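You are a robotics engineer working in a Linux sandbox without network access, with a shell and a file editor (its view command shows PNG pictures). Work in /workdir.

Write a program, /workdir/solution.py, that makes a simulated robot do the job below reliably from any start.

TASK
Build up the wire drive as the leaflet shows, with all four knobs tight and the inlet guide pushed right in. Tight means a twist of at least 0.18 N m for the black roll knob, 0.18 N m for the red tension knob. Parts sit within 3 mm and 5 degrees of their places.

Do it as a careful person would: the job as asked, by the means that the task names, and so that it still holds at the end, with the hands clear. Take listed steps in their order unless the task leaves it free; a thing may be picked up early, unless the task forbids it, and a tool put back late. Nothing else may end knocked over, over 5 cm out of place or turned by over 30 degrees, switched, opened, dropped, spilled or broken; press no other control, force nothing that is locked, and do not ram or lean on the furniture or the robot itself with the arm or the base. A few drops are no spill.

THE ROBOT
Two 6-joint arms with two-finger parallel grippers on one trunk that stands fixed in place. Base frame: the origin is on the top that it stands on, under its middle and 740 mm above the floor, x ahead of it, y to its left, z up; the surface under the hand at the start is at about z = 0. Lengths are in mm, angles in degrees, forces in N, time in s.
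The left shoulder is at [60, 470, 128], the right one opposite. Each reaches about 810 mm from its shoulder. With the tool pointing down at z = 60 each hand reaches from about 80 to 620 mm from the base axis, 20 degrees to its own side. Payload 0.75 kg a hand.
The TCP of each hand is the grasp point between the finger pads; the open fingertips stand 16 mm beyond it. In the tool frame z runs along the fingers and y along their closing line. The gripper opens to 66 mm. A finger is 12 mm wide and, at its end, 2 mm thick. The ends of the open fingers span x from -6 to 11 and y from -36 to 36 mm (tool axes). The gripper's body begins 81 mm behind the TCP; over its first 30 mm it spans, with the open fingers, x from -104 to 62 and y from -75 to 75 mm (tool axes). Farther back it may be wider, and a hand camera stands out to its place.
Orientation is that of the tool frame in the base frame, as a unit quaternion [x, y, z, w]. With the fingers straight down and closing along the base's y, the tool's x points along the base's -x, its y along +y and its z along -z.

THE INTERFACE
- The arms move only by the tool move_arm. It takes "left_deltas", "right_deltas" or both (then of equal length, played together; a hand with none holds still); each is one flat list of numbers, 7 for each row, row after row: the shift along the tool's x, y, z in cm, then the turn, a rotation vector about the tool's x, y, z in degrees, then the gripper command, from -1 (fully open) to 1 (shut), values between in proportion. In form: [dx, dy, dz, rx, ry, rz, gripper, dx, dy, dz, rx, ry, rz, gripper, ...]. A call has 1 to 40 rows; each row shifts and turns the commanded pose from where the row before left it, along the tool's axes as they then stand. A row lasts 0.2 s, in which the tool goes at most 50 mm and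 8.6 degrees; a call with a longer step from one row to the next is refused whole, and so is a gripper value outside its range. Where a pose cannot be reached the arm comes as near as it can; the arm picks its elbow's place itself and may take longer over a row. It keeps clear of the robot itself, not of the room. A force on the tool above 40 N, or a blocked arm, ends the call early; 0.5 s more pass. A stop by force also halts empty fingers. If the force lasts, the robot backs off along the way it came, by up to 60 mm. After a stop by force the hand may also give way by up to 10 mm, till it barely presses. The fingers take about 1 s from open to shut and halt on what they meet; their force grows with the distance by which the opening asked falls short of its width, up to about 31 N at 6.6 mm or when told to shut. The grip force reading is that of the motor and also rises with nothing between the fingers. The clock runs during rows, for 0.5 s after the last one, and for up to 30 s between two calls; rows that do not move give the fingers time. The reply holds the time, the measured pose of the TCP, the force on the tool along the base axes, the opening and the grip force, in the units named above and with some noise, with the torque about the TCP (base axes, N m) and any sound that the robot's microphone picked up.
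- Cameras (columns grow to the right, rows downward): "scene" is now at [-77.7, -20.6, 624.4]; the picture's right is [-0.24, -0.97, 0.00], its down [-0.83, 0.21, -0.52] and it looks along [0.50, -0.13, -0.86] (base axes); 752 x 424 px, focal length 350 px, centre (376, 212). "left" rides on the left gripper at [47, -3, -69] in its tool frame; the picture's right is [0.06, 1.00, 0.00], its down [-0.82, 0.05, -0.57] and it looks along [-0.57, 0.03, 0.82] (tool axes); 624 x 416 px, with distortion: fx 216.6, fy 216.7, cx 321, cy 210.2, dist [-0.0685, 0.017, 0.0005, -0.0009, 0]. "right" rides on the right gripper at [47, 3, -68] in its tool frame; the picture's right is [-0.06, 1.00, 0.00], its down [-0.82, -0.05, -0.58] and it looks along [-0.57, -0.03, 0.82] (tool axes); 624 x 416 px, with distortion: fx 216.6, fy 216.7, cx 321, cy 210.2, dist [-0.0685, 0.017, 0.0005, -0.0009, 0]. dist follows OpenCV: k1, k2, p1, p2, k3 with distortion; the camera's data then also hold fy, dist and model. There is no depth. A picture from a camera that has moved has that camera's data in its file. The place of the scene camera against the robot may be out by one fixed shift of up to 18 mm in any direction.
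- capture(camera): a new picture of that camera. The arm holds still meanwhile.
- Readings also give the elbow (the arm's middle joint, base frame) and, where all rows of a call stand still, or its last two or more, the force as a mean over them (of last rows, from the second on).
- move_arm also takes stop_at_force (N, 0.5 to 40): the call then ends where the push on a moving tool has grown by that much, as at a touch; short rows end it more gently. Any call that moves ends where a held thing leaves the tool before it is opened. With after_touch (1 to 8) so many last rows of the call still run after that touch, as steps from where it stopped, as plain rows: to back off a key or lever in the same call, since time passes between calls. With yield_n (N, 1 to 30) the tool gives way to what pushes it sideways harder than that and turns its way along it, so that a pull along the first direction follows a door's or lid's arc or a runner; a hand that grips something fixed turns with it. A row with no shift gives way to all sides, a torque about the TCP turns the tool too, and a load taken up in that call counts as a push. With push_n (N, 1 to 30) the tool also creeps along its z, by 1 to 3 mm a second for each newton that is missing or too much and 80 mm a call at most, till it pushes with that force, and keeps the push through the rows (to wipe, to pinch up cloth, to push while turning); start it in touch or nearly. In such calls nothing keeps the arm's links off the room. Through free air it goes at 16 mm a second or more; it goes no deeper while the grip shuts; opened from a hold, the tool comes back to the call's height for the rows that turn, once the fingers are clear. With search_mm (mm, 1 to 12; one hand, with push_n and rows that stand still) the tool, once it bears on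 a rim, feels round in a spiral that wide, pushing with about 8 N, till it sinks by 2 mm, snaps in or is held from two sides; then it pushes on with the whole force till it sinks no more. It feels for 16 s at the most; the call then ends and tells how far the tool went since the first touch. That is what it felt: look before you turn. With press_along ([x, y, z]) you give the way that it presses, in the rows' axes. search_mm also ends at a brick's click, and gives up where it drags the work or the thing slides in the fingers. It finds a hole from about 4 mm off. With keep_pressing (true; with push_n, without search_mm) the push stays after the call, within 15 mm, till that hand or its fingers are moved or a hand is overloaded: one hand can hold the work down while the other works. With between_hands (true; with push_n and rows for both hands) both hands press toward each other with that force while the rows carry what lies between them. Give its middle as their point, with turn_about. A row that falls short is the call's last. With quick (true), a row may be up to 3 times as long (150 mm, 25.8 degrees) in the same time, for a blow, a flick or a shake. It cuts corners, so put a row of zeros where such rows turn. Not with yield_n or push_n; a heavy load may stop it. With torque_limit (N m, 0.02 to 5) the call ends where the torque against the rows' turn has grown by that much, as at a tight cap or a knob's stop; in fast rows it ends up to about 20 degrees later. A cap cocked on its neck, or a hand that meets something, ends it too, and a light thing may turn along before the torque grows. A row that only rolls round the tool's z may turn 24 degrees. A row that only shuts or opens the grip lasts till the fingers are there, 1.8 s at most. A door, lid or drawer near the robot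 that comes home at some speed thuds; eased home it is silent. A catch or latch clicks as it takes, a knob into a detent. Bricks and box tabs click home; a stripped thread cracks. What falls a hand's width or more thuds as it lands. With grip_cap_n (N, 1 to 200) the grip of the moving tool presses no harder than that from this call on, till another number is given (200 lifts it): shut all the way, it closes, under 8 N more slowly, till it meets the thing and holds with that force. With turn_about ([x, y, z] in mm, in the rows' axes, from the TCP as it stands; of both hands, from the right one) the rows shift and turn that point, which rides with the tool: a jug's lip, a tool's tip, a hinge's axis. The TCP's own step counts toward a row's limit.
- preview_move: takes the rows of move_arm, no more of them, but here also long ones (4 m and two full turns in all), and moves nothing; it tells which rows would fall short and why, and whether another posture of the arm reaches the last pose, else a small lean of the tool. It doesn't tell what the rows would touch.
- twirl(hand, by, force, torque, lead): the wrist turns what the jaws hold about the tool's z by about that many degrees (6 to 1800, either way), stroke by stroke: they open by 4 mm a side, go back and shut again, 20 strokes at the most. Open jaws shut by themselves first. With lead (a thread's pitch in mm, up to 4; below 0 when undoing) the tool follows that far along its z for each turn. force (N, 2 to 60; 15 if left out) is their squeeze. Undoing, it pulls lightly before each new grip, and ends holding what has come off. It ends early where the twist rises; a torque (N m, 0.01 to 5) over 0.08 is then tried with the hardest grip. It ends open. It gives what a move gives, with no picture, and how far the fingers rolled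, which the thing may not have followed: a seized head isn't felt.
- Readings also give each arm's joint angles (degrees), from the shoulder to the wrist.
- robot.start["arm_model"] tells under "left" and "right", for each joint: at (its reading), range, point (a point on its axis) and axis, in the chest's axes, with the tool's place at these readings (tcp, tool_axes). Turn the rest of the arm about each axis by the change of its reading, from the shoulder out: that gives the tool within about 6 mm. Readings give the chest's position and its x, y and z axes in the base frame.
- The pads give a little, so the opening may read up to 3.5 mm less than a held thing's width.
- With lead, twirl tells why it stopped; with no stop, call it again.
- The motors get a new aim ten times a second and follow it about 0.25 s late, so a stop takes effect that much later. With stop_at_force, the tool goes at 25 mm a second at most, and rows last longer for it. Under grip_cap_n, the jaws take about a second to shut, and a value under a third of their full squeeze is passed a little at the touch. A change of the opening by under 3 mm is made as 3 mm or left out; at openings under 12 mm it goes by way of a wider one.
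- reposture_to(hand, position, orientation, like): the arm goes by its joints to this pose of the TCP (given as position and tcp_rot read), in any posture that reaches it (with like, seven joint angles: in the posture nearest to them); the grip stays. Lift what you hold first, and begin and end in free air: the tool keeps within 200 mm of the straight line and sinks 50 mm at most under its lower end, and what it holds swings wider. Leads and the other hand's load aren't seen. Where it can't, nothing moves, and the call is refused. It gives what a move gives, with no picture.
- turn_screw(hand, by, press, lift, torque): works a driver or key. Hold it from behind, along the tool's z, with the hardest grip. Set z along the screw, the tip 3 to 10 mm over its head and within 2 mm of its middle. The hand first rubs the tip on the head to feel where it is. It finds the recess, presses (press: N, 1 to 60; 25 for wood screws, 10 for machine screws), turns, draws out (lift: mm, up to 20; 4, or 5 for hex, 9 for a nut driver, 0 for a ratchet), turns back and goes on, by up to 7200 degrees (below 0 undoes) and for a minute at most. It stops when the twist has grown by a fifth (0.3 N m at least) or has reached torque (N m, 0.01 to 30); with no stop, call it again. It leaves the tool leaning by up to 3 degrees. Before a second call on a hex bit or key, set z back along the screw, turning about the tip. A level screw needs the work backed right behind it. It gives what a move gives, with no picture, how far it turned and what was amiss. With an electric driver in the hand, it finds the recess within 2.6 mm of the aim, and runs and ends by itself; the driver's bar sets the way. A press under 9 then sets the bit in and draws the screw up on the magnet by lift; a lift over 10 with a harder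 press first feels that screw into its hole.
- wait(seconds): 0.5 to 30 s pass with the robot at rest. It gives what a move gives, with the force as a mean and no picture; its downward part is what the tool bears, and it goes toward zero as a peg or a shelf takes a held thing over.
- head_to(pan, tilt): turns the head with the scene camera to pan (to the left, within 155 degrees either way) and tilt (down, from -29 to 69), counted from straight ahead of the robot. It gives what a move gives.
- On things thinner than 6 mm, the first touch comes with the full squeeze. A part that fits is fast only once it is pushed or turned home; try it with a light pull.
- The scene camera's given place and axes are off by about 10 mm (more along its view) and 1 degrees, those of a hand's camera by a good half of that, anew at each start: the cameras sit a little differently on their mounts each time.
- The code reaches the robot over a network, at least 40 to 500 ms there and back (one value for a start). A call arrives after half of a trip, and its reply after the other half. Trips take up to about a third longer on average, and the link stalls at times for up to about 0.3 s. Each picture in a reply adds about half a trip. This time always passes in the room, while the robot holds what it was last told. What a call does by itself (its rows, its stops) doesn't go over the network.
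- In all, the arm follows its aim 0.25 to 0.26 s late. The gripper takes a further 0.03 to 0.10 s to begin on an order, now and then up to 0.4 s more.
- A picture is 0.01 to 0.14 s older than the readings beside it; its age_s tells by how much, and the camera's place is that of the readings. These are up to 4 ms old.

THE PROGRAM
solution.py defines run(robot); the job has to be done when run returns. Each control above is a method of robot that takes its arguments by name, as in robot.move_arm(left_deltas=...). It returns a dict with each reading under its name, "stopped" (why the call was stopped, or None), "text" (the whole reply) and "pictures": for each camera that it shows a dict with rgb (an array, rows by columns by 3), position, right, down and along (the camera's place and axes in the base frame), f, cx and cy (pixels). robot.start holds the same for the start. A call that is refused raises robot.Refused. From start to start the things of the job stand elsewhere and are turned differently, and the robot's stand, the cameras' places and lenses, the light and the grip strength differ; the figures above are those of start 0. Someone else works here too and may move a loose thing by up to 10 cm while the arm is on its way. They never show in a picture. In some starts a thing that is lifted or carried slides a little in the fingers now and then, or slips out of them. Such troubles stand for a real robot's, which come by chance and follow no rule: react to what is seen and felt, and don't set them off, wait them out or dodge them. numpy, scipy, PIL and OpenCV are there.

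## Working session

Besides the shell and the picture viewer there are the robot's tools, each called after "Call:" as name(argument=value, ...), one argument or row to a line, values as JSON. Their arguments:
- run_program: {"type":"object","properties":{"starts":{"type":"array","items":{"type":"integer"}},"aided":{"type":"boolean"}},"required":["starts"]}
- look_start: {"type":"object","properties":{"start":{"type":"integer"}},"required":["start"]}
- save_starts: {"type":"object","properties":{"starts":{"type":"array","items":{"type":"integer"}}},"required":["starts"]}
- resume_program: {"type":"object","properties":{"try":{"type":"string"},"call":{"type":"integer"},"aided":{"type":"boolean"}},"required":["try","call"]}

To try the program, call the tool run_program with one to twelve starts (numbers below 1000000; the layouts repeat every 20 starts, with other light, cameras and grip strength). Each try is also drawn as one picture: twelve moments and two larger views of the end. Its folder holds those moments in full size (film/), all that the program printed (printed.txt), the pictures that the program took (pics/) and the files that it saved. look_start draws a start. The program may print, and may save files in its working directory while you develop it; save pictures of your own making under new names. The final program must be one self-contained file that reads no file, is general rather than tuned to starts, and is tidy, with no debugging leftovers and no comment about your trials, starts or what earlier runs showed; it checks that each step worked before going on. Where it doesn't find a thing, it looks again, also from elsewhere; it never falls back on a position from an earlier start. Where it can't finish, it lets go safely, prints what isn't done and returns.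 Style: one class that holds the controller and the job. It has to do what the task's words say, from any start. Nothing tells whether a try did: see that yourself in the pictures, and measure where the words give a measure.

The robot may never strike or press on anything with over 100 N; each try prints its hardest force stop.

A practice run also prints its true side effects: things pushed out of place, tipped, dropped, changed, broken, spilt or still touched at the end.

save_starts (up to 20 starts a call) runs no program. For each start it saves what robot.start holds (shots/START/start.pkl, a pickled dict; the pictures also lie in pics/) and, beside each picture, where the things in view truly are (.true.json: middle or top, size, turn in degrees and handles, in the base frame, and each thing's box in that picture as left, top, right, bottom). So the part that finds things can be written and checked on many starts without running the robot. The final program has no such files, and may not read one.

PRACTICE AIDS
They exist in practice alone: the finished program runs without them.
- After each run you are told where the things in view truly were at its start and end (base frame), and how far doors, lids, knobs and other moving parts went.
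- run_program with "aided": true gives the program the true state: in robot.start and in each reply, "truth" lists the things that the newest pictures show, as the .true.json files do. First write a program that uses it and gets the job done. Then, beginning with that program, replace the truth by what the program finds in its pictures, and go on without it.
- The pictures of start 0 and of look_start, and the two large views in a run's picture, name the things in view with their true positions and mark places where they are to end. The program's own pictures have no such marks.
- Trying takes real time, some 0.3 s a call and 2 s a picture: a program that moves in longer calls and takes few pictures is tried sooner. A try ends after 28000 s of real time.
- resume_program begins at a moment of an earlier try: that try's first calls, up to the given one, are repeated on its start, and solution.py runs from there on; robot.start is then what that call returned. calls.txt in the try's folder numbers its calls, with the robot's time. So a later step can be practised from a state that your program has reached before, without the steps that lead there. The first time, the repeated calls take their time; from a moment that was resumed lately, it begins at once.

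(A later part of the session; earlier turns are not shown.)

```bash
cd /workdir/src; cat d_ctrl.py
```

```text
# ---------------------------------------------------------------- the controller and the job

CALIBRATION_VIEWS = [(0, 75, 260), (45, 60, 220), (90, 45, 220), (90, 70, 190), (135, 60, 200),
                     (180, 75, 200), (0, 50, 200), (-45, 70, 200), (60, 30, 230),
                     (30, 40, 220), (100, 30, 200), (65, 50, 190), (15, 30, 230), (70, 20, 280)]
SURVEY_VIEWS = [(400, 330, 0), (430, 120, 40), (430, 0, 110), (220, 60, 70), (130, 200, 130)]
HEAD_POSES = [(0, 60), (20, 55), (-20, 55), (0, 69)]
STROKE = (-160, 165)  # The wrist's angles at the two ends of a turn of a knob.
THREAD_PITCH = 1.25
TIGHT, TWIST_DOUBT = 0.18, 0.09  # N m: the twist asked for, and how far its reading may be out.


class WireDriveBuilder:
    def __init__(self, robot):
        self.robot = robot
        self.now = robot.start
        self.opening = {hand: 66.0 for hand in SIDE}
        self.lag = {hand: np.zeros(6) for hand in SIDE}
        # The drive's x, y, z and yaw; then for each arm six joint offsets and its camera's mounting error.
        self.state = np.zeros(28)
        self.doubt = spread(30, 30, 1, 4, *[1.5, 1.5, 1.5, 3, 3, 3, 8, 8, 8, 0.7, 0.7, 0.7] * 2)
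        self.wood, self.scene_error = {}, np.eye(4)
        self.steps, self.leaflet, self.fitted, self.loose = list(STEPS), [], [], []
        self.held = dict.fromkeys(SIDE)
        self.troubled = set()  # The kinds that have had a setback, so that a part of them may have fallen over.
        self.tried = []  # The poses of the tools in which the present step has been tried.

    # ------------------------------------------------------------ what the robot knows of itself

    def arm_errors(self, hand, state=None):
        state = self.state if state is None else state
        return state[4:16] if hand == 'left' else state[16:]

    def drive(self, state=None):
        state = self.state if state is None else state
        return shift(*state[:3]) @ turn('z', state[3])

    def mount(self, hand, state=None):
        return CAMERA_MOUNT[hand] @ twist(self.arm_errors(hand, state)[6:])

    def angles(self, hand):
        """The joint angles as read; the tool's pose gives them more finely than the list of joints."""
        pose = shift(*self.now[hand + '_position'])
        pose[:3, :3] = Rotation.from_quat(self.now[hand + '_tcp_rot']).as_matrix()
        q = joints(hand, pose)
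        return np.delete(self.now[hand + '_joint angles'], 2) if q is None else q

    def pose_at(self, hand, q, state=None):
        return forward(hand, q + self.arm_errors(hand, state)[:6])

    def tool(self, hand, state=None):
        return self.pose_at(hand, self.angles(hand), state)

    def camera(self, hand, state=None):
        return self.tool(hand, state) @ self.mount(hand, state)

    def width(self, hand):
        return self.now[hand + '_width']

    def solve(self, hand, pose, margin=2):
        """The joint readings at which the tool truly has that pose; None if it is out of reach."""
        q = joints(hand, pose)
        if q is None:
            return None
        q = q - self.arm_errors(hand)[:6]
        inside = (q > JOINT_LOW + margin).all() and (q < JOINT_HIGH - margin).all()
        return q if inside and q[2] > ELBOW_BEND + 4 * margin else None

    # ------------------------------------------------------------ moving

    def rows(self, hand, path, hold=0):
        """The rows that take the joints along the path, each joint led by as much as its friction."""
        q, lag = self.angles(hand), self.lag[hand]
        moving = np.ptp([q, *path], axis=0) > 0.03
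        grip = float(1 - self.opening[hand] / 33)
        aim, rows = motor_aim(hand, q, lag), []
        for following in path:
            lag = np.where(moving, -np.sign(following - q), lag)
            q, before, aim = following, aim, motor_aim(hand, following, lag)
            rows.append([*map(float, np.round(untwist(inv(before) @ aim), 4) / [10, 10, 10, 1, 1, 1]), grip])
        return rows + [[0.0] * 6 + [grip]] * hold, lag

    def follow(self, hand, path, hold=1, **options):
        """Runs the path; returns whether it ran to its end."""
        rows, self.lag[hand] = self.rows(hand, path, hold)
        for first in range(0, len(rows), 40):
            self.now = self.robot.move_arm(**{hand + '_deltas': sum(rows[first:first + 40], [])}, **options)
            if self.now['stopped']:
                return False
        return True

    def path(self, hand, goal, step, start=None):
        """Joint readings on a straight way to the goal, easing in and out, with at most step mm a row."""
        q0, q1 = self.angles(hand) if start is None else start, self.solve(hand, goal, 0.5)
        if q1 is None:
            raise RuntimeError('a pose is out of reach of the %s arm' % hand)
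        origin = self.pose_at(hand, q0)
        count = int(1.3 * max(apart(origin, goal), 6 * abs(q1 - q0).max(), 5 * askew(origin, goal)) / step) + 1
        pace = np.minimum(np.minimum(np.arange(count) + 1, np.arange(count, 0, -1)), 3)
        path = []
        for share in np.cumsum(pace) / pace.sum():
            blend = q0 + (q1 - q0) * share
            pose = self.pose_at(hand, blend)
            pose[:3, 3] = origin[:3, 3] + (goal - origin)[:3, 3] * share
            if apart(origin, goal) < 130:
                pose[:3, :3] = self.lean_between(origin, goal, pose, share)
            q = self.solve(hand, pose, 0.5)
            path.append(blend if q is None or abs(q - blend).max() > 40 else q)
        return path

    @staticmethod
    def lean_between(origin, goal, pose, share):
        """The pose's axes, leant so that its z lies that share of the way between the origin's and the goal's."""
        wanted = unit(origin[:3, 2] + (goal - origin)[:3, 2] * share)
        return cv2.Rodrigues(np.cross(pose[:3, 2], wanted))[0] @ pose[:3, :3]

    def move(self, hand, goal, step=25, **options):
        return self.follow(hand, self.path(hand, goal, step), **options)

    def settle(self, hand, goal, within, tries):
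        """Corrects the tool's place till it is that near the goal sideways, unless something bars the way."""
        for attempt in range(tries):
            miss = self.tool(hand)[:3, 3] - goal[:3, 3]
            if np.hypot(*miss[:2]) < within and abs(miss[2]) < 3 * within:
                break
            short = shift(*miss * 0.4 * (attempt > 1))  # Full corrections can set the arm swinging to and fro.
            if np.linalg.norm(self.now[hand + '_wrist_force']) > 20 or not self.move(hand, short @ goal, 10):
                break

    def relax(self, hand):
        """Takes the push off the tool, by making the place where it stands its command."""
        self.lag[hand] = np.zeros(6)
        aim = motor_aim(hand, self.angles(hand), self.lag[hand])
        try:
            self.now = self.robot.reposture_to(hand=hand, position=aim[:3, 3].tolist(),
                                               orientation=Rotation.from_matrix(aim[:3, :3]).as_quat().tolist(),
                                               like=list(self.now[hand + '_joint angles']))
        except self.robot.Refused:
            self.note('RELAX REFUSED')
            self.follow(hand, [], hold=5, yield_n=1)

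    def set_jaws(self, hand, opening, hold=0, **options):
        self.opening[hand] = float(np.clip(opening, 0, 66))
        self.follow(hand, [], hold=1 + hold, **options)

    def roll(self, hand):
        return SIDE[hand] * self.angles(hand)[5]

    def rolling(self, hand, angles):
        """The path on which the wrist alone turns to those angles, clockwise as the tool looks."""
        return [np.r_[self.angles(hand)[:5], SIDE[hand] * angle] for angle in angles]

    def roll_to(self, hand, angle, step=23, **options):
        count = int(abs(angle - self.roll(hand)) / step) + 1
        return self.follow(hand, self.rolling(hand, np.linspace(self.roll(hand), angle, count + 1)[1:]), **options)

    def press(self, hand, direction, force, path=(), hold=2, **options):
        """Pushes in that direction (base axes) with that force, while following the path."""
        ahead = self.solve(hand, shift(*3 * direction) @ self.tool(hand), -5)
        along = unit((inv(forward(hand, self.angles(hand))) @ forward(hand, ahead))[:3, 3])
        self.lag[hand] = np.where(abs(ahead - self.angles(hand)) > 0.05, np.sign(self.angles(hand) - ahead),
                                  self.lag[hand])
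        return self.follow(hand, list(path), hold, push_n=force, press_along=along.tolist(), **options)

    def robot_allows(self, hand, path):
        """Whether the arm can go that way without meeting the robot itself."""
        rows, _ = self.rows(hand, path[::-1][::len(path) // 24 + 1][::-1])
        return 'every row is in reach' in self.robot.preview_move(**{hand + '_deltas': sum(rows, [])})

    def obstacles(self, *without):
        shapes = [shape_of(part) for part in self.loose if not any(part is other for other in without)]
        return sum(shapes, placed(DRIVE + self.fitted, self.drive()) + self.leaflet)

    def room(self, tools, opening, obstacles, load=None):
        """For each pose of the tool, the least distance of the hand and its load from the obstacles."""
        points, margins = hand_points(opening)
        if load is not None:
            corners = hull(placed(SHAPES[load['kind']], load['grip']))
            points, margins = np.vstack([points, corners]), np.r_[margins, np.zeros(len(corners))]
        points = np.array([apply(tool, points) for tool in tools])
        low, high = points.min((0, 1)) - 30, points.max((0, 1)) + 30
        near = [solid for solid in obstacles
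                if np.linalg.norm(np.clip(solid['at'][:3, 3], low, high) - solid['at'][:3, 3]) < solid['size']]
        gaps = gap_to(near, points.reshape(-1, 3)).reshape(len(tools), -1)
        return (np.minimum(gaps, points[..., 2] + 30 * (margins < 5)) - margins).min(1)

    def raised(self, hand, pose, height):
        """The pose lifted to that height, and drawn toward the shoulder as far as the arm's reach needs."""
        back = unit((shoulder(hand) - pose[:3, 3]) * [1, 1, 0])
        for pull in range(0, 200, 4):
            lifted = shift(*back[:2] * pull, max(0, height - pose[2, 3])) @ pose
            if self.solve(hand, lifted, 3) is not None:
                return lifted
        return pose

    def above(self, hand, pose, rise):
        """The pose lifted straight up by that much, or as far as the arm reaches."""
        lifted = (shift(z=height) @ pose for height in np.arange(rise, 0, -3))
        return next((tool for tool in lifted if self.solve(hand, tool, 1) is not None), pose)

    def way_out(self, hand, pose, obstacles):
        """The pose, shifted aside if something hangs over it, from which the tool can rise straight up."""
        for aside in [0 * UP] + [turn('z', angle)[:3, 0] * far for far in (20, 40) for angle in range(0, 360, 45)]:
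            stops = np.array([0 * UP, aside / 2] + [aside + height * UP for height in range(0, 72, 6)])
            room = self.room([shift(*stop) @ pose for stop in stops], self.width(hand), obstacles, self.held[hand])
            needed = np.minimum(10, room[0] + 0.2 * np.linalg.norm(stops, axis=1))
            if min(room - needed) > -2 and self.solve(hand, shift(*aside) @ pose) is not None:
                return shift(*aside) @ pose
        return pose

    def route(self, hand, goal):
        """The lowest way to the goal that keeps clear of the things and of the robot; None if there is none."""
        start, obstacles, routes = self.tool(hand), self.obstacles(), []
        first, last = self.way_out(hand, start, obstacles), self.way_out(hand, goal, obstacles)
        ways = [[]] * int(apart(start, goal) < 90)
        for places in ([], [(300, 230)], [(330, 100)], [(330, 380)]):
            stops = [first, *[self.facing(hand, [x, -y * SIDE[hand], 0]) for x, y in places], last]
            ways += [[first, *[self.raised(hand, stop, height) for stop in stops], last]
                     for height in (95, 135, 175, 215)]
        for stops in ways:
            path = [self.angles(hand)]
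            for stop in [*stops, goal]:
                if stop is goal or abs(untwist(inv(self.pose_at(hand, path[-1])) @ stop)).max() > 3:
                    path += self.path(hand, stop, 28, path[-1])
            tools = [self.pose_at(hand, q) for q in path]
            room = self.room(tools, self.width(hand), obstacles, self.held[hand])
            lack = max(min(14, room[0] + 0.2 * apart(tool, start), room[-1] + 0.2 * apart(tool, goal)) - gap
                       for tool, gap in zip(tools, room))
            if lack < 2 and self.robot_allows(hand, path[1:]):
                return path[1:]
            if lack >= 2 and room.min() > min(5, room[0], room[-1]) - 1.5:
                routes.append((lack, path[1:]))
        return next((path for _, path in sorted(routes, key=lambda route: route[0])
                     if self.robot_allows(hand, path)), None)

    @staticmethod
    def facing(hand, place):
        """A tool that points down at that place with its wrist at rest."""
        return shift(*place) @ turn('z', np.degrees(np.arctan2(*(place - shoulder(hand))[1::-1]))) @ DOWN

    def travel(self, hand, goal):
        path = self.route(hand, goal)
        if path is None:
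            raise RuntimeError('the %s hand has no clear way' % hand)
        if not self.follow(hand, path, hold=2):
            raise RuntimeError(self.now['stopped'])

    def rest_pose(self, hand):
        return shift(250, -370 * SIDE[hand], 240) @ DOWN

    def park(self, hand):
        if apart(self.tool(hand), self.rest_pose(hand)) > 30:
            path = self.route(hand, self.rest_pose(hand))
            if path is None or not self.follow(hand, path):
                self.move(hand, self.raised(hand, self.tool(hand), 240))
                self.move(hand, self.rest_pose(hand))

    # ------------------------------------------------------------ looking

    def look(self, camera):
        view = dict(self.robot.capture(camera=camera)['pictures'][camera])
        view['edges'] = edge_channels(view['rgb'])
        if camera in SIDE:
            view['pose'] = self.camera(camera)
            view['free'] = ~finger_mask(view, self.mount(camera), self.width(camera))
        else:
            view['pose'] = shift(*view['position'])
            axes = np.transpose([view['right'], view['down'], view['along']])
            view['pose'][:3, :3] = Rotation.from_matrix(axes).as_matrix()
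            view['pose'] = self.scene_error @ view['pose']
            view['free'] = np.ones(view['rgb'].shape[:2], bool)
        if camera not in self.wood:
            self.wood[camera] = wood_tone(view)
        view['like'] = likenesses(view['rgb'], self.wood[camera])
        return view

    def linearise(self, predict, state):
        pose = predict(state)
        slopes = [untwist(inv(pose) @ predict(state + d)) / 0.01 for d in np.eye(len(state)) * 0.01]
        return pose, np.transpose(slopes)

    def learn(self, predict, noise, fit):
        """Fits a pose that the state predicts, and corrects the state by it (a Kalman step)."""
        prior, slopes = self.linearise(predict, self.state)
        expected = slopes @ self.doubt @ slopes.T + noise
        pose, covariance, share = fit(prior, expected)
        if share < 0.6:
            return prior, share
        measured = np.linalg.inv(np.linalg.inv(covariance) - 0.999999 * np.linalg.inv(expected))
        seen = pose @ twist(measured @ np.linalg.solve(expected, untwist(inv(prior) @ pose)))
        state = self.state
        for _ in range(3):
            prior, slopes = self.linearise(predict, state)
            gain = self.doubt @ slopes.T @ np.linalg.inv(slopes @ self.doubt @ slopes.T + noise + measured)
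            state = self.state + gain @ (untwist(inv(prior) @ seen) + slopes @ (state - self.state))
        doubt = self.doubt - gain @ slopes @ self.doubt
        self.state, self.doubt = state, (doubt + doubt.T) / 2
        return pose, share

    def see_fingers(self, hand):
        """Finds how the hand's camera sits, from its own fingers in the picture."""
        view = self.look(hand)
        dark = -np.clip(view['edges'][..., 0], 0, 90)
        edges = finger_edges(self.width(hand))

        def fit(prior, expected):
            def edges_at(pose):
                return edges[lookup(np.ones(dark.shape, bool), project(view, apply(pose, edges[:, :3])))]
            return fit_edges(view, edges_at, prior, expected, (24, 16, 8, 4), (2.5, 2), dark)
        return self.learn(lambda state: inv(self.mount(hand, state)), spread(*[0.15] * 3, *[0.05] * 3), fit)[1]

    def learn_from_drive(self, hand, view, hidden=()):
        """Corrects the state by the drive's edges; returns its pose in the camera's frame, and how well they fit."""
        def fit(prior, expected):
            unsure, start, coarse = np.sqrt(expected.diagonal()[:3].max()), None, ()
            if unsure > 4:
                start, coarse = inv(view['pose']) @ find_drive(view)[0], (25, 15, 8)
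            elif unsure > 1:
                coarse = (12, 6)
            first, cool = prior if start is None else start, -view['edges'][..., 1].copy()
            if coarse:
                first = fit_edges(view, lambda pose: visible_edges(view, [PLATE], pose, [*BLOCKS, *hidden]),
                                  prior, expected, coarse, (), cool, first)[0]
            return fit_edges(view, lambda pose: visible_edges(view, DRIVE, pose, hidden),
                             prior, expected, (), (6, 3, 2, 2) if coarse else (4, 2.5, 2), start=first)
        return self.learn(lambda state: inv(self.camera(hand, state)) @ self.drive(state),
                          spread(0.3, 0.3, 0.4, 0.1, 0.1, 0.1), fit)

    def see_drive(self, hand, view, screens):
        """The drive's pose as this hand sees it from where it stands."""
        hidden = placed(screens, inv(self.drive())) + self.fitted
        pose, share = self.learn_from_drive(hand, view, hidden)
        if share < 0.8:  # An arm's errors change with its posture, so the drive may lie some mm aside.
            fits = [fit_edges(view, lambda at: visible_edges(view, DRIVE, at, hidden), pose,
                              spread(2, 2, 2, 0.3, 0.3, 0.3), start=pose @ shift(*aside))
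                    for aside in 3.5 * np.r_[np.eye(3), -np.eye(3)]]
            better, _, more = max(fits, key=lambda fit: fit[2])
            self.note('drive', hand, 'share %.2f wide %.2f' % (share, more), untwist(inv(pose) @ better))
            pose = better if more > max(0.6, share + 0.1) else pose
        view['pose'] = self.camera(hand)
        return view['pose'] @ pose

    def visit(self, hand, target, heading, dip, distance):
        """Brings the hand's camera to see the target from that way and distance; returns whether it could."""
        eye = shift(*target) @ turn('z', heading * SIDE[hand]) @ turn('y', dip) @ shift(-distance)
        goal = eye @ turn('y', -69) @ DOWN @ shift(-47, 0, 69)
        if goal[2, 3] < 125 or self.solve(hand, goal, 4) is None or self.room([goal], 66, self.obstacles())[0] < 20:
            return False
        path = self.route(hand, goal)
        return path is not None and self.follow(hand, path, hold=2)

    def calibrate(self, hand):
        """Learns the errors of an arm and its camera by looking at the drive from many sides."""
        known = self.state, self.doubt
        for first in (0, 3, 6):
            self.state, self.doubt = known
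            for opening in (30, 66):
                self.set_jaws(hand, opening, hold=2)
                self.see_fingers(hand)
            shares = []
            for heading, dip, distance in np.roll(CALIBRATION_VIEWS, -first, 0):
                if len(shares) < 9 and any(self.visit(hand, apply(self.drive(), [0, -0.7 * nearer * SIDE[hand], 55]),
                                                      heading, dip, distance + 0.4 * nearer)
                                           for nearer in (0, 30, 60, 100, 140)):
                    shares.append(self.learn_from_drive(hand, self.look(hand))[1])
            self.note('calibrated', hand, np.array(shares))
            if np.sum(np.array(shares) > 0.6) >= max(3, 0.6 * len(shares)):
                return
        raise RuntimeError('the %s hand does not get a clear sight of the drive' % hand)
```

```bash
cd /workdir/src; sed -n 1,340p e_job.py
```

```text
    def begin(self):
        """Finds the drive, the leaflet and the parts, and learns how the arms truly stand."""
        for hand in SIDE:
            self.move(hand, self.rest_pose(hand))
        for pan, tilt in HEAD_POSES:
            self.now = self.robot.head_to(pan=pan, tilt=tilt)
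            view = self.look('scene')
            drive, score = find_drive(view)
            self.note('drive %.2f' % score, 'leaflet %.2f' % find_leaflet(view)[1])
            if score > 0.25:
                break
        else:
            raise RuntimeError('the drive is not in sight')
        self.state[:4] = *drive[:3, 3], yaw_of(drive)
        self.leaflet = placed(LEAFLET, find_leaflet(view)[0])
        for hand in SIDE:
            self.calibrate(hand)
            self.park(hand)
        self.scene_error = shift(*(self.drive()[:2, 3] - drive[:2, 3] - [3, 0]))
        self.leaflet = placed(self.leaflet, self.scene_error)
        self.survey()

    # ------------------------------------------------------------ the loose parts

    def see_standing(self, view, kind, pose, colour, screens):
        """A part on the table as its edges show it near that pose, scored by its colours and edges."""
        leaning = kind != UPRIGHT[kind] and PERIOD[kind]
        doubt = spread(2, 2, 1.5, 2, 5, 8) if leaning else spread(2, 2, 0.7, 0.3, 0.3, 6 if PERIOD[kind] else 0.01)
        best = pose, 0.0
        for x, y in ((0, 0), (2, 0), (-2, 0), (0, 2), (0, -2)):
            best = max(best, self.see_shape(view, kind, shift(x, y) @ pose, doubt, screens), key=lambda fit: fit[1])
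            if best[1] > 0.9 * CLEARNESS[kind] or colour < 0.5:
                break
        clearness = min(1.1, best[1] / CLEARNESS[kind])
        return dict(kind=kind, pose=best[0] if leaning else levelled(best[0]), clearness=clearness,
                    score=colour * clearness)

    def notice(self, view, wanted=None):
        """Brings the list of loose parts up to date with this picture; the wanted one stays only if it is seen."""
        def credible(part):
            expected = wanted is not None and part['kind'] == wanted['kind'] and overlap(part, wanted)
            least = 0.28 if UPRIGHT[part['kind']] in lost else 0.42
            plain = part['clearness'] > 0.55 if expected else part['clearness'] > 0.7 and part['score'] > least
            return plain and in_workspace(part) and gap_to(built, middle_of(part))[0] > 5
        built, eye = placed(DRIVE + self.fitted, self.drive()), view['pose'][:3, 3]
        view['clear'] = view['free'] & ~covered(view, built + self.leaflet)
        if wanted is not None and all(ray_entry(solid, eye, middle_of(wanted)) > 1 for solid in built):
            view['clear'] |= view['free'] & covered(view, shape_of(wanted))
        needed, lost = {step['kind'] for step in self.steps}, self.missing() & self.troubled
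        sought = [kind for kind in SHAPES if kind in needed or UPRIGHT[kind] in needed & self.troubled]
        found, kept = find_parts(view, sought, 0.3 if lost else 0.4), []
        for part in self.loose:
            kind, shown = part['kind'], seen_at(view, view['clear'], hull(shape_of(part))).mean()
            if part is wanted or shown > 0.9 and np.linalg.norm(middle_of(part) - eye) < 1.8 * eye[2]:
                turns = (0, -10, 10) if PERIOD[kind] else (0,)
                matches = [best_match(view, kind, part['pose'] @ turn('z', angle), 9, turns)
                           for angle in ((0, 180) if kind == 'pressure arm' else (0,))]
                found += [(kind, pose, max(colour, 0.5 + colour / 10)) for pose, colour in matches if colour > 0.15]
                if part is wanted or max(colour for _, colour in matches) < 0.25:
                    continue
            kept.append(part)
        seen = list(filter(credible, (self.see_standing(view, *sighting, built) for sighting in found)))
        if wanted: self.note('loose', [(p['kind'], p['pose'][:3, 3], round(yaw_of(p['pose'])), round(p['score'], 2)) for p in sorted(seen, key=lambda p: -p['score']) if overlap(p, wanted)][:1])
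        kept = [part for part in kept if not any(new['kind'] == part['kind'] and overlap(new, part) for new in seen)]
        self.loose = []
        for part in sorted(kept + seen, key=lambda p: -p['score'] - 0.3 * (UPRIGHT[p['kind']] == 'pressure arm')):
            if not any(overlap(part, other) for other in self.loose):
                self.loose.append(part)

    def forget(self, part):
        self.loose = [other for other in self.loose if not overlap(part, other)]

    def missing(self):
        """The kinds of which fewer parts are known than are still needed."""
        needed = [step['kind'] for step in self.steps]
        known = [UPRIGHT[part['kind']] for part in self.loose if part['kind'] in needed or part['score'] > 0.5]
        return {kind for kind in needed if known.count(kind) < needed.count(kind)}

    def survey(self, thorough=False):
        """Looks the table over with the head, and then with the hands for as long as parts are missing."""
        for hand in SIDE:
            self.park(hand)
        self.notice(self.look('scene'))
        self.note('survey', self.missing(), [(p['kind'][:7], *p['pose'][:2, 3].round(), round(p['score'], 2)) for p in self.loose])
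        for hand in SIDE:
            for x, y, heading in SURVEY_VIEWS:
                if (thorough or self.missing()) and self.visit(hand, [x, -y * SIDE[hand], 0], heading, 60, 300):
                    self.notice(self.look(hand))
                    self.note('survey', hand, x, y, self.missing(), len(self.loose))
            self.park(hand)

    def see_shape(self, view, kind, pose, doubt, screens=(), reach=5):
        """Fits a part's edges in the picture; returns its pose and the share of them that was found."""
        def fit(shape):
            return fit_edges(view, lambda at: visible_edges(view, shape, at, hidden),
                             inv(view['pose']) @ pose, doubt, (), (reach, 3, 2, 2))
        hidden = placed(screens, inv(pose))
        shapes = [SHAPES[kind]] + [ROLLED_INLET] * (kind == 'inlet guide')
        found, _, share = max(map(fit, shapes), key=lambda result: result[2])
        return view['pose'] @ found, share

    def see_loose(self, hand, part):
        """Looks at a part from nearby; returns it as now seen, or None if it is not there."""
        self.notice(self.look(hand), part)
        return next((other for other in self.loose if other['kind'] == part['kind']
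                     and np.linalg.norm(middle_of(other) - middle_of(part)) < 25), None)

    def holds(self, hand):
        return self.held[hand] is not None and -5 < self.width(hand) - self.held[hand]['width'] < 3

    def see_held(self, hand, view):
        """Finds how the held part sits in the fingers; returns whether the picture shows it."""
        if not self.holds(hand):
            raise RuntimeError('the part is not in the fingers')
        part, tool = self.held[hand], view['pose'] @ inv(self.mount(hand))
        kind = part['kind']
        doubt = spread_at(spread(2, 0.5, 1.5, 1, 0.7 if 'knob' in kind else 3, 1.5), part['grip'])
        screens = placed(BLOCKS, self.drive())
        pose, share = self.see_shape(view, kind, tool @ part['grip'], doubt, screens)
        if share < 0.8 * CLEARNESS[kind]:
            fits = [self.see_shape(view, kind, tool @ slide @ part['grip'], doubt, screens) for slide in SLIDES]
            pose, share = max([(pose, share)] + [fit for fit in fits if fit[1] > share + 0.12], key=lambda fit: fit[1])
        self.note('held', kind, 'share %.2f' % share, untwist(inv(tool) @ pose @ inv(part['grip'])), 'w', self.width(hand))
        if share < 0.6 * CLEARNESS[kind]:
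            return False
        part['grip'] = inv(tool) @ pose
        return True

    def outward(self, step):
        """The way out of the step's seat, in the base's axes."""
        return self.drive()[:3, :3] @ step['out']

    def see_seated(self, plan, step):
        """Whether the step's part is seen on its seat; if so, the plan gets the seat and the part's gap from it."""
        kind, out, view = step['kind'], self.outward(step), self.look(plan['hand'])
        drive = self.see_drive(plan['hand'], view, placed(SHAPES[kind], self.drive() @ step['seat']))
        seat, fits = drive @ step['seat'], []
        for gap in np.arange(0, step['depth'], 3.5):
            play = 0.3 + gap / 10
            doubt = spread(0.3, 0.3, 2.3, play, play, 12 if kind == 'inlet guide' else play)
            fits.append(self.see_shape(view, kind, shift(*out * gap) @ seat,
                                       spread_at(doubt, inv(LYING)) if kind == 'inlet guide' else doubt,
                                       placed(self.fitted + BLOCKS, drive), 4))
        pose, share = max(fits, key=lambda fit: fit[1])
        middle = hull(SHAPES[kind]).mean(0)
        miss = apply(pose, middle) - apply(seat, middle)
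        self.note('seated %.1f share %.2f' % (miss @ out, share))
        if share < 0.66 * CLEARNESS[kind]:
            return False
        plan['seat'], plan['gap'] = shift(*miss - (miss @ out) * out) @ seat, miss @ out
        return True

    # ------------------------------------------------------------ choosing how to hold a part

    def strain(self, hand, tool):
        """A cost for a pose of the tool that grows near the ends of the arm's range."""
        q = self.solve(hand, tool, 3)
        if q is None:
            return np.inf
        return (max(0, 55 - q[2]) / 15 + max(0, 42 - q[2]) / 4 + max(0, abs(q[5]) - 120) / 30
                + max(0, q[2] - 140) / 4 + max(0, q[0] - 73) / 2)

    def stances(self, hand, grip, pose, way, obstacles, taking=False):
        """The tool's poses with their costs, cheapest first, in which it can hold a part there and leave that way."""
        found = []
        for angle in range(0, 360, grip['spin']):
            square = pose @ turn('z', angle) @ inv(grip['pose'])
            pivot = shift(*(square @ FINGERTIPS)[:3, 3])
            for skew in grip['skews'] if taking else (0,):
                tool = pivot @ turn('z', skew) @ inv(pivot) @ square
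                cost = (self.strain(hand, tool) + self.strain(hand, shift(*way) @ tool)) / 2 + abs(skew) / 3
                cost += sum(apart(tool, other) < 25 and askew(tool, other) < 20 for other in self.tried) ** 2
                found += [(cost, tool)] * int(cost < np.inf)
        if not found:
            return []
        room = np.minimum(*[self.room([shift(*way * share) @ tool for _, tool in found], grip['width'] + 9, obstacles)
                            for share in (0, 0.5)])
        return sorted([(cost + max(0, 6 - gap) / 2, tool) for (cost, tool), gap in zip(found, room) if gap > -0.5],
                      key=lambda stance: stance[0])

    def options(self, kind, pose, way, obstacles, among=None):
        """The stances of each hand and grip (by its number) that can hold a part there; all of them to take it."""
        keys = [(hand, n) for hand in SIDE for n in range(len(GRIPS[kind]))] if among is None else among
        found = {(hand, n): self.stances(hand, GRIPS[kind][n], pose, way, obstacles, among is None) for hand, n in keys}
        return {key: stances for key, stances in found.items() if stances}

    def seat_options(self, step):
        among = [(hand, n) for hand in SIDE for n, grip in enumerate(GRIPS[step['kind']]) if grip['fits']]
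        options = self.options(step['kind'], self.drive() @ step['seat'], self.outward(step) * (step['depth'] + 8),
                               self.obstacles(), among)
        return {key: [(2 * cost, tool) for cost, tool in stances] for key, stances in options.items()}

    def take_options(self, part):
        return self.options(part['kind'], part['pose'], LIFT, self.obstacles(part))

    @staticmethod
    def pairings(part, takes, puts, cost=0.0):
        """A plan for each hand and grip that can both take the part and put it."""
        ways, cost = GRIPS[part['kind']], cost + 10 * max(0, 0.6 - part['score'])
        return [dict(part=part, hand=hand, grip=ways[n], takes=takes[hand, n], puts=puts[hand, n],
                     cost=cost + ways[n]['cost'] + takes[hand, n][0][0] + puts[hand, n][0][0])
                for hand, n in takes if (hand, n) in puts]

    @staticmethod
    def free_spots(kind, obstacles, near):
        """Poses on the table, the nearest first, at which a part would stand well clear of other things."""
        corners = hull(SHAPES[kind])
        places = np.mgrid[140:480:20, -340:341:20, 10:11].reshape(3, -1).T
        places = places[gap_to(obstacles, places) > np.linalg.norm(np.ptp(corners, axis=0)[:2]) / 2 + 30]
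        spots = []
        for place in places[np.argsort(np.linalg.norm(places - near, axis=1))]:
            if all(np.linalg.norm(place - other) > 40 for other in spots):
                spots.append(place)
        return [shift(x, y) @ turn('z', angle) @ shift(*-corners.mean(0)[:2])
                for x, y, _ in spots for angle in range(0, PERIOD[kind] or 1, 45)]

    def detours(self, part, seats, avoid=()):
        """Plans that set the part down at a free place from which it can be brought to its seat."""
        takes, obstacles, plans = self.take_options(part), self.obstacles(part), []
        for spot in self.free_spots(part['kind'], [*obstacles, *avoid], [220, 0, 0]) if takes else ():
            onward = self.pairings(part, self.options(part['kind'], spot, LIFT, obstacles, seats), seats)
            if onward:
                puts = self.options(part['kind'], spot, LIFT, obstacles, takes)
                plans += self.pairings(part, takes, puts, 5 + min(plan['cost'] for plan in onward))
            if len(plans) > 60:
                break
        return [dict(plan, staging=True) for plan in plans]

    def rightings(self, part):
        """Plans that tip a fallen part toward upright, or first move it to where that can be done."""
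        obstacles, puts = self.obstacles(part), {}
        spots = self.free_spots(part['kind'], obstacles, [280, 0, 0])
        spots = [spot for spot in spots if spot[0, 3] > 190 and yaw_of(spot) == 0][:12]
        for hand in SIDE:
            for n, grip in enumerate(GRIPS[part['kind']]):
                stances = [stance for spot in spots * ('tipped' in grip)
                           for stance in self.stances(hand, grip['tipped'], spot, LIFT, obstacles)]
                if stances:
                    puts[hand, n] = sorted(stances, key=lambda stance: stance[0])
        plans = self.pairings(part, self.take_options(part), puts)
        return [dict(plan, staging=True) for plan in plans] + self.detours(part, puts)

    def clearings(self, part):
        """Plans that move a neighbour out of the way of a part."""
        plans, hemmed = [], len(self.take_options(part))
        for other in self.loose:
            steps = [step for step in self.steps if step['kind'] == other['kind']]
            if other is not part and steps and apart(other['pose'], part['pose']) < 150:
                gain = len(self.options(part['kind'], part['pose'], LIFT, self.obstacles(part, other))) - hemmed
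                cost = apart(other['pose'], part['pose']) / 20 + 10 * (gain == 0)
                detours = self.detours(other, self.seat_options(steps[0]), [rod(110, 0, 20, 'wood', part['pose'])])
                plans += [dict(plan, cost=plan['cost'] + cost) for plan in detours]
        return plans

    def allowed(self, hand, stances):
        """The first of the stances that the arm can take without meeting the robot itself."""
        self.park(OTHER[hand])
        for _, tool in stances[:6]:
            path = self.path(hand, self.raised(hand, tool, 150), 120)
            if self.robot_allows(hand, path + self.path(hand, tool, 60, path[-1])):
                return tool
        return None

    def first_allowed(self, plans):
        for plan in sorted(plans, key=lambda plan: plan['cost'])[:10]:
            plan['take'] = self.allowed(plan['hand'], plan['takes'])
            plan['put'] = None if plan['take'] is None else self.allowed(plan['hand'], plan['puts'])
            if plan['put'] is not None:
                return plan
        return None

    def choose(self, step):
        """The best plan that brings a part to the step's seat, or helps toward that; None if there is none."""
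        seats, parts = self.seat_options(step), [part for part in self.loose if part['kind'] == step['kind']][:3]
        fallen = [part for part in self.loose if part['kind'] != step['kind'] == UPRIGHT[part['kind']]][:2]
        direct = [plan for part in parts for plan in self.pairings(part, self.take_options(part), seats)]
        return (self.first_allowed([plan for plan in direct if plan['cost'] < 5])
                or self.first_allowed(direct + [plan for part in parts for plan in self.detours(part, seats)])
                or self.first_allowed([plan for part in fallen for plan in self.rightings(part)])
                or self.first_allowed([plan for part in parts + fallen for plan in self.clearings(part)]))

    # ------------------------------------------------------------ taking and setting down

    def grasp(self, hand, kind, grip, tool):
        """Lowers the open fingers round a part and shuts them on it."""
        free = True
        if self.tool(hand)[2, 3] > tool[2, 3] + 12:
            self.set_jaws(hand, grip['width'] + 13)
            self.settle(hand, self.above(hand, tool, 28), 1.5, 2)
            free = self.move(hand, self.above(hand, tool, 4), 8, stop_at_force=20)
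        if free:
            self.settle(hand, tool, 0.9, 7)
        self.note('at grasp', untwist(inv(tool) @ self.tool(hand)))
        if not free or apart(tool, self.tool(hand)) > 5.5:
            self.relax(hand)
            self.rise(hand)
            raise RuntimeError('the fingers met something on their way down')
        self.set_jaws(hand, 0, hold=2)
        seen = inv(self.tool(hand)) @ tool @ grip['pose']
        self.held[hand] = dict(kind=kind, width=grip['width'], meant=grip, on_seat=False,
                               grip=shift(y=(grip['pose'] - seen)[1, 3]) @ seen)
        if not self.holds(hand):
            raise RuntimeError('the fingers did not get hold of the part')

    def take(self, plan):
        """Picks the part up; returns False if it no longer lies as the plan has it."""
        hand, grip = plan['hand'], plan['grip']
        self.tried.append(plan['take'])
        self.set_jaws(hand, grip['width'] + 26)
        self.travel(hand, shift(*LIFT) @ plan['take'])
        part = self.see_loose(hand, plan['part'])
        if part is None:
            return False
        stances = self.stances(hand, grip, part['pose'], LIFT, self.obstacles(part), True)
        tools = [tool for _, tool in stances if apart(tool, plan['take']) < 20
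                 and askew(tool, plan['take']) < (15 if PERIOD[part['kind']] else 8)]
        if not tools:
            return False
        self.grasp(hand, part['kind'], grip, tools[0])
        self.forget(part)
        self.move(hand, shift(z=20) @ tools[0], 6, hold=2)
        if not plan.get('staging'):
            self.check_grip(hand, self.look(hand))
        return True

    def check_grip(self, hand, view):
        """Makes sure that the held part is seen, and has not slid too far in the fingers to be fitted."""
        if not self.see_held(hand, view):
            raise RuntimeError('it does not show how the part sits in the fingers')
        part = self.held[hand]
        slid = inv(part['meant']['pose']) @ part['grip']
        aside, lean = (3, 5) if 'knob' in part['kind'] else (12, 16)
        if np.hypot(*slid[:2, 3]) > aside or tilt_of(slid) > lean:
            raise RuntimeError('the part sits badly in the fingers')

    def rise(self, hand):
        self.move(hand, self.raised(hand, self.tool(hand), self.tool(hand)[2, 3] + LIFT[2]), 8, hold=2)

    def let_go(self, hand):
        """Takes the push off the part, opens the fingers a little and lifts them clear."""
```

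```bash
cd /workdir/src; sed -n 340,660p e_job.py
```

```text
        """Takes the push off the part, opens the fingers a little and lifts them clear."""
        self.relax(hand)
        self.set_jaws(hand, self.width(hand) + 10, hold=2)
        self.held[hand] = None
        self.rise(hand)

    def set_down(self, hand, tool):
        """Puts the held part on the table, with the tool in that pose."""
        self.travel(hand, shift(*LIFT) @ tool)
        part = self.held[hand]
        self.see_held(hand, self.look(hand))
        lowest = hull(placed(SHAPES[part['kind']], tool @ part['grip']))[:, 2].min()
        self.move(hand, shift(z=8 - lowest) @ tool, 8, stop_at_force=20)
        self.move(hand, shift(z=-1 - lowest) @ tool, 2, stop_at_force=15)
        place = self.tool(hand) @ part['grip']
        self.note('set down', untwist(self.tool(hand) @ part['grip']), self.now[hand + '_wrist_force'])
        self.let_go(hand)
        if tilt_of(place) > 45:  # A part that has been tipped lies in a new way.
            return self.notice(self.look(hand))
        self.loose.append(dict(kind=part['kind'], pose=shift(z=-place[2, 3]) @ levelled(place), score=0.9))
        self.see_loose(hand, self.loose[-1])

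    def put_aside(self, hand):
        """Sets the held part down at the nearest free place."""
        part, obstacles = self.held[hand], self.obstacles()
        for spot in self.free_spots(part['kind'], obstacles, self.tool(hand)[:3, 3]):
            stances = self.stances(hand, part['meant'], spot, LIFT, obstacles)
            tool = self.allowed(hand, [stance for stance in stances if stance[0] < 1.5])
            if tool is not None:
                return self.set_down(hand, tool)
        raise RuntimeError('there is no place to set the part down')

    def empty_hands(self):
        """Leaves both hands empty and clear of the things."""
        for hand in SIDE:
            if self.holds(hand) and not self.held[hand]['on_seat']:
                self.put_aside(hand)
            elif self.held[hand] is not None:
                self.let_go(hand)

    # ------------------------------------------------------------ fitting

    def aim(self, hand, step):
        """Looks at the held part and the drive; returns the part's seat, turned as the part is held."""
        view, part = self.look(hand), self.held[hand]
        self.check_grip(hand, view)
        drive = self.see_drive(hand, view, placed(SHAPES[part['kind']], self.tool(hand) @ part['grip']))
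        seat = drive @ step['seat']
        angle, period = yaw_of(inv(seat) @ self.tool(hand) @ part['grip']), PERIOD[part['kind']]
        return seat @ turn('z', angle - (wrap(angle, period) if period else 0))

    def lead(self, hand, step, seat, gap, pace=6, **options):
        """Brings the held part to that distance from its seat."""
        self.move(hand, shift(*self.outward(step) * gap) @ seat @ inv(self.held[hand]['grip']), pace, **options)

    def offset(self, hand, step, seat):
        """How far the held part still is from its seat, and how far its leading end lies to the side."""
        end = [0, -28.8, 8] if step['kind'] == 'inlet guide' else [0, 0, 0]
        miss = apply(self.tool(hand) @ self.held[hand]['grip'], end) - apply(seat, end)
        return miss @ self.outward(step), np.linalg.norm(np.cross(miss, self.outward(step)))

    def line_up(self, hand, step, seat):
        """Brings the part to the mouth of its seat, always from one side, so that friction plays no tricks."""
        for attempt in range(8):
            if attempt:
                self.lead(hand, step, seat, step['depth'] + 9)
            for gap in step['depth'] + np.array([5, 1.5]):
                if self.offset(hand, step, seat)[0] > gap + 0.8:
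                    self.lead(hand, step, seat, gap)
            self.note('lined', untwist(inv(seat) @ self.tool(hand) @ self.held[hand]['grip']), '%.1f' % self.offset(hand, step, seat)[1])
            gap, aside = self.offset(hand, step, seat)
            if gap > step['depth'] + 8 and self.outward(step) @ self.now[hand + '_wrist_force'] > 10:
                self.back_out(hand, step, 15)
                raise RuntimeError('something is in the way of the seat')
            if aside < 0.8 + 0.1 * attempt:
                break

    def back_out(self, hand, step, distance):
        """Takes the push off the held part and draws it straight back."""
        self.relax(hand)
        for share in (1, 0.7, 0.4):
            goal = shift(*self.outward(step) * distance * share) @ self.tool(hand)
            if self.solve(hand, goal, 1) is not None:
                return self.move(hand, goal, 6)

    def hover(self, plan, step):
        """Brings the hand to where it has the seat before it, well clear of the drive."""
        tool = shift(*self.outward(step) * (step['depth'] + 8)) @ plan['put']
        self.travel(plan['hand'], self.raised(plan['hand'], tool, tool[2, 3] + 12))

    def stand_over(self, plan, step, higher=0):
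        """Brings the empty hand over the seat and what may stand on it, and opens it wide."""
        height = plan['put'][2, 3] + LIFT[2] + plan.get('gap', step['depth']) * step['out'][2] + higher
        self.travel(plan['hand'], self.raised(plan['hand'], plan['put'], height))
        self.set_jaws(plan['hand'], plan['grip']['width'] + 26)

    def inspect(self, plan, step):
        """Looks for the step's part on its seat, from several places if need be; returns whether it is there."""
        self.park(OTHER[plan['hand']])
        for higher in (0, 25):
            self.stand_over(plan, step, higher)
            if self.see_seated(plan, step):
                return True
        self.set_jaws(plan['hand'], 66)
        return any(self.visit(plan['hand'], (self.drive() @ step['seat'])[:3, 3], heading, 60, 170)
                   and self.see_seated(plan, step) for heading in (0, 60, 120))

    def is_cocked(self, hand, step, seat):
        """Looks at the held part after a push; returns whether it has caught by an edge and swung in the fingers."""
        seen = self.see_held(hand, self.look(hand))
        if step['kind'] in ('gear', 'inlet guide') or self.offset(hand, step, seat)[0] < 2.5:
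            return False  # A long bore keeps its part straight.
        return not seen or tilt_of(inv(seat) @ self.tool(hand) @ self.held[hand]['grip']) > 16

    def start_thread(self, hand):
        """Gives a knob its first turn; returns whether it then holds against a light pull."""
        self.press(hand, -UP, 3, self.rolling(hand, np.linspace(self.roll(hand), STROKE[1], 16)[1:]))
        before = self.tool(hand)
        self.press(hand, UP, 5, hold=6)
        self.note('pulled %.1f' % (self.tool(hand) - before)[2, 3], self.now[hand + '_wrist_force'])
        return self.holds(hand) and (self.tool(hand) - before)[2, 3] < 3

    def enter(self, plan, step):
        """Starts the held part on its seat."""
        hand = plan['hand']
        self.tried.append(plan['put'])
        for attempt in range(5):
            self.hover(plan, step)
            self.lead(hand, step, self.aim(hand, step), step['depth'] + 8)
            seat = plan['seat'] = self.aim(hand, step)
            self.line_up(hand, step, seat)
            if step['out'] is LEFT:
                self.lead(hand, step, seat, step['depth'] - 7, 2, stop_at_force=15)
            if 'knob' in step['kind'] and attempt == 0:
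                self.press(hand, -UP, 4, hold=6)
            else:
                self.press(hand, -self.outward(step), 8, search_mm=3 if attempt < 2 else 6)
            cocked = self.is_cocked(hand, step, seat)
            self.note('pressed', untwist(inv(seat) @ self.tool(hand) @ self.held[hand]['grip']), self.now[hand + '_wrist_force'])
            gap = self.offset(hand, step, seat)[0]
            if self.start_thread(hand) if 'knob' in step['kind'] else gap < 0.62 * step['depth'] and not cocked:
                self.held[hand]['on_seat'], plan['gap'] = True, gap
                return
            self.back_out(hand, step, max(0, step['depth'] + 10 - self.offset(hand, step, seat)[0]))
        raise RuntimeError('the part does not go onto its seat')

    def regrip(self, plan, step):
        """Takes hold of a part that stands on its seat."""
        hand = plan['hand']
        self.see_seated(plan, step)
        tool = shift(*(plan['seat'] - plan['put'] @ plan['grip']['pose'])[:3, 3]) @ plan['put']
        self.grasp(hand, step['kind'], plan['grip'], shift(*plan['gap'] * self.outward(step)) @ tool)
        self.held[hand]['on_seat'] = True
        plan['seat'] = tool @ plan['grip']['pose']

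    def work_home(self, plan, step):
        """Pushes a started part home; a round one is turned to and fro, and the inlet guide pushed firmly."""
        hand = plan['hand']
        if not self.holds(hand):
            self.regrip(plan, step)
        seat, firm = plan['seat'], step['kind'] == 'inlet guide'
        turns = np.array([4, 8, 12, 8, 4, 0, -4, -8, -12, -8, -4, 0]) * (not PERIOD[step['kind']])
        for force in (14, 20) if firm else (5, 8, 10):
            gap = self.offset(hand, step, seat)[0]
            if gap < 1.5 and not firm:
                break
            if gap > 3 and tilt_of(inv(seat) @ self.tool(hand) @ self.held[hand]['grip']) > 2 and not firm:
                self.relax(hand)
                self.lead(hand, step, seat, gap, 2, stop_at_force=20)
            grip = self.held[hand]['grip']
            path = [self.solve(hand, self.tool(hand) @ grip @ turn('z', angle) @ inv(grip), 0) for angle in turns]
            self.press(hand, -self.outward(step), force, [q for q in path if q is not None])
            if self.is_cocked(hand, step, seat):
                self.back_out(hand, step, step['depth'] + 10 - self.offset(hand, step, seat)[0])
                self.held[hand]['on_seat'] = False
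                raise RuntimeError('the part is cocked on its seat')
            self.note('worked', force, untwist(inv(seat) @ self.tool(hand) @ self.held[hand]['grip']), self.now[hand + '_wrist_force'])
        plan['gap'] = max(0, self.offset(hand, step, seat)[0])
        self.let_go(hand)
        if not self.inspect(plan, step) or plan['gap'] > (2 if firm else 2.8):
            raise RuntimeError('the part is not seen to be home')

    def tighten(self, hand):
        """Turns a knob on in small steps, till it is amply tight or the fingers slip; returns the highest twist."""
        start, peak = self.tool(hand), 0.0
        for _ in range(14):
            self.roll_to(hand, self.roll(hand) + 4, 2, hold=2)
            felt = -np.dot(self.now[hand + '_moment'], self.tool(hand)[:3, 2])
            self.note('  twist %.2f' % felt, 'roll %.0f' % self.roll(hand), 'drift %.1f' % apart(start, self.tool(hand)))
            slipping = apart(start, self.tool(hand)) > 1.3 or TIGHT + TWIST_DOUBT < peak > felt + 0.03
            peak = max(peak, felt)
            if peak > TIGHT + 1.6 * TWIST_DOUBT or slipping or self.roll(hand) > STROKE[1]:
                break
        return peak

    def screw_home(self, plan, step):
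        """Turns a started knob down, stroke by stroke, till it is tight."""
        hand = plan['hand']
        self.relax(hand)
        for _ in range(14):
            self.set_jaws(hand, plan['grip']['width'] + 11, hold=1)
            self.held[hand] = None
            if not self.roll_to(hand, STROKE[0]):
                raise RuntimeError('the open fingers met something')
            self.regrip(plan, step)
            start = self.tool(hand)
            free = self.roll_to(hand, STROKE[1], 23 if plan['gap'] > 2.2 else 14, torque_limit=0.12)
            self.note('stroke', 'roll %.0f' % self.roll(hand), self.now[hand + '_wrist_force'], self.width(hand), self.now[hand + '_grasp_force'], 'drift %.1f' % apart(start, self.tool(hand)))
            plan['gap'] = max(0, plan['gap'] - THREAD_PITCH * (self.roll(hand) - STROKE[0]) / 360)
            if not free:
                if self.holds(hand) and plan['gap'] < 2.5 and self.tighten(hand) > TIGHT + TWIST_DOUBT:
                    return self.let_go(hand)
                self.relax(hand)
            if not self.holds(hand) or np.hypot(*(self.tool(hand) - start)[:2, 3]) > 3:
                raise RuntimeError('the fingers slipped on the knob')
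        raise RuntimeError('the knob does not get tight')

    # ------------------------------------------------------------ the job

    def fetch(self, step):
        """Gets the step's part into a hand that can fit it; returns the plan, or None if there is none."""
        surveys = 0
        for _ in range(18):
            if self.missing():
                self.survey()
            plan = self.choose(step)
            if plan is None:
                self.note('no plan')
                if surveys == 3:
                    break
                self.troubled.add(step['kind'])
                self.survey(thorough=surveys == 1)
                surveys += 1
                continue
            self.note('plan', plan['hand'], plan['part']['kind'], 'cost %.1f' % plan['cost'], 'STAGE' if plan.get('staging') else 'fit', 'tilt %.0f' % tilt_of(plan['take'] @ DOWN), plan['take'][:3, 3], plan['put'][:3, 3])
            if not self.take(plan):
                continue
            if plan.get('staging'):
                self.set_down(plan['hand'], plan['put'])
                continue
            if 'knob' in step['kind']:
                roll = SIDE[plan['hand']] * self.solve(plan['hand'], plan['put'], -5)[5]
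                plan['put'] = plan['put'] @ turn('z', STROKE[0] - roll)
            return plan
        return None

    def feel_for(self, plan, step):
        """Shuts the fingers where a part would be that is caught on its seat; returns whether they meet it."""
        plan['gap'] = step['depth'] / 2
        self.stand_over(plan, step)
        try:
            self.regrip(plan, step)
        except RuntimeError:
            self.empty_hands()
        return self.holds(plan['hand'])

    def is_started(self, plan, step):
        """After a setback: whether a part has got onto the step's seat. If so, the hand is brought to it."""
        started = 'gap' in plan and self.inspect(plan, step)
        if not started and self.missing():
            self.survey()
            started = step['kind'] in self.missing() and self.inspect(plan, step)
        if started:
            self.stand_over(plan, step)
        return started or step['kind'] in self.missing() and 'seat' in plan and self.feel_for(plan, step)

    def install(self, step):
        """Fits the step's part and sees that it is home, trying anew after each setback."""
        plan, self.tried = None, []
        for _ in range(10):
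            try:
                self.empty_hands()
                if plan is None or not self.is_started(plan, step):
                    plan = None
                    plan = self.fetch(step)
                    if plan is None:
                        break
                    self.enter(plan, step)
                return self.screw_home(plan, step) if 'knob' in step['kind'] else self.work_home(plan, step)
            except (RuntimeError, self.robot.Refused) as setback:
                print('%s: %s' % (step['kind'], setback))
                self.troubled.add(step['kind'])
                self.note('SETBACK')
        raise RuntimeError('the %s could not be fitted' % step['kind'])

    def build(self):
        try:
            self.begin()
            self.carry_on()
        except (RuntimeError, self.robot.Refused) as setback:
            print('Stopped: %s.' % setback)
        self.withdraw()

    def carry_on(self):
        while self.steps:
            step = self.steps[0]
            self.note('== STEP', step['kind'], step['seat'][:3, 3], 't=%.0f' % self.now['time_s'])
            self.install(step)
            self.fitted += placed(SHAPES[step['kind']], step['seat'])
            self.steps.pop(0)

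    def withdraw(self):
        """Lets go of what is held, takes the hands away and tells how the job stands."""
        for action in (self.empty_hands, lambda: self.park('left'), lambda: self.park('right')):
            try:
                action()
            except (RuntimeError, self.robot.Refused) as setback:
                print('While withdrawing: %s.' % setback)
        left = ', '.join(step['kind'] for step in self.steps)
        print('Not fitted: %s.' % left if left else 'The drive is built.')

    def note(self, *words):
        print('  ', *words)
```

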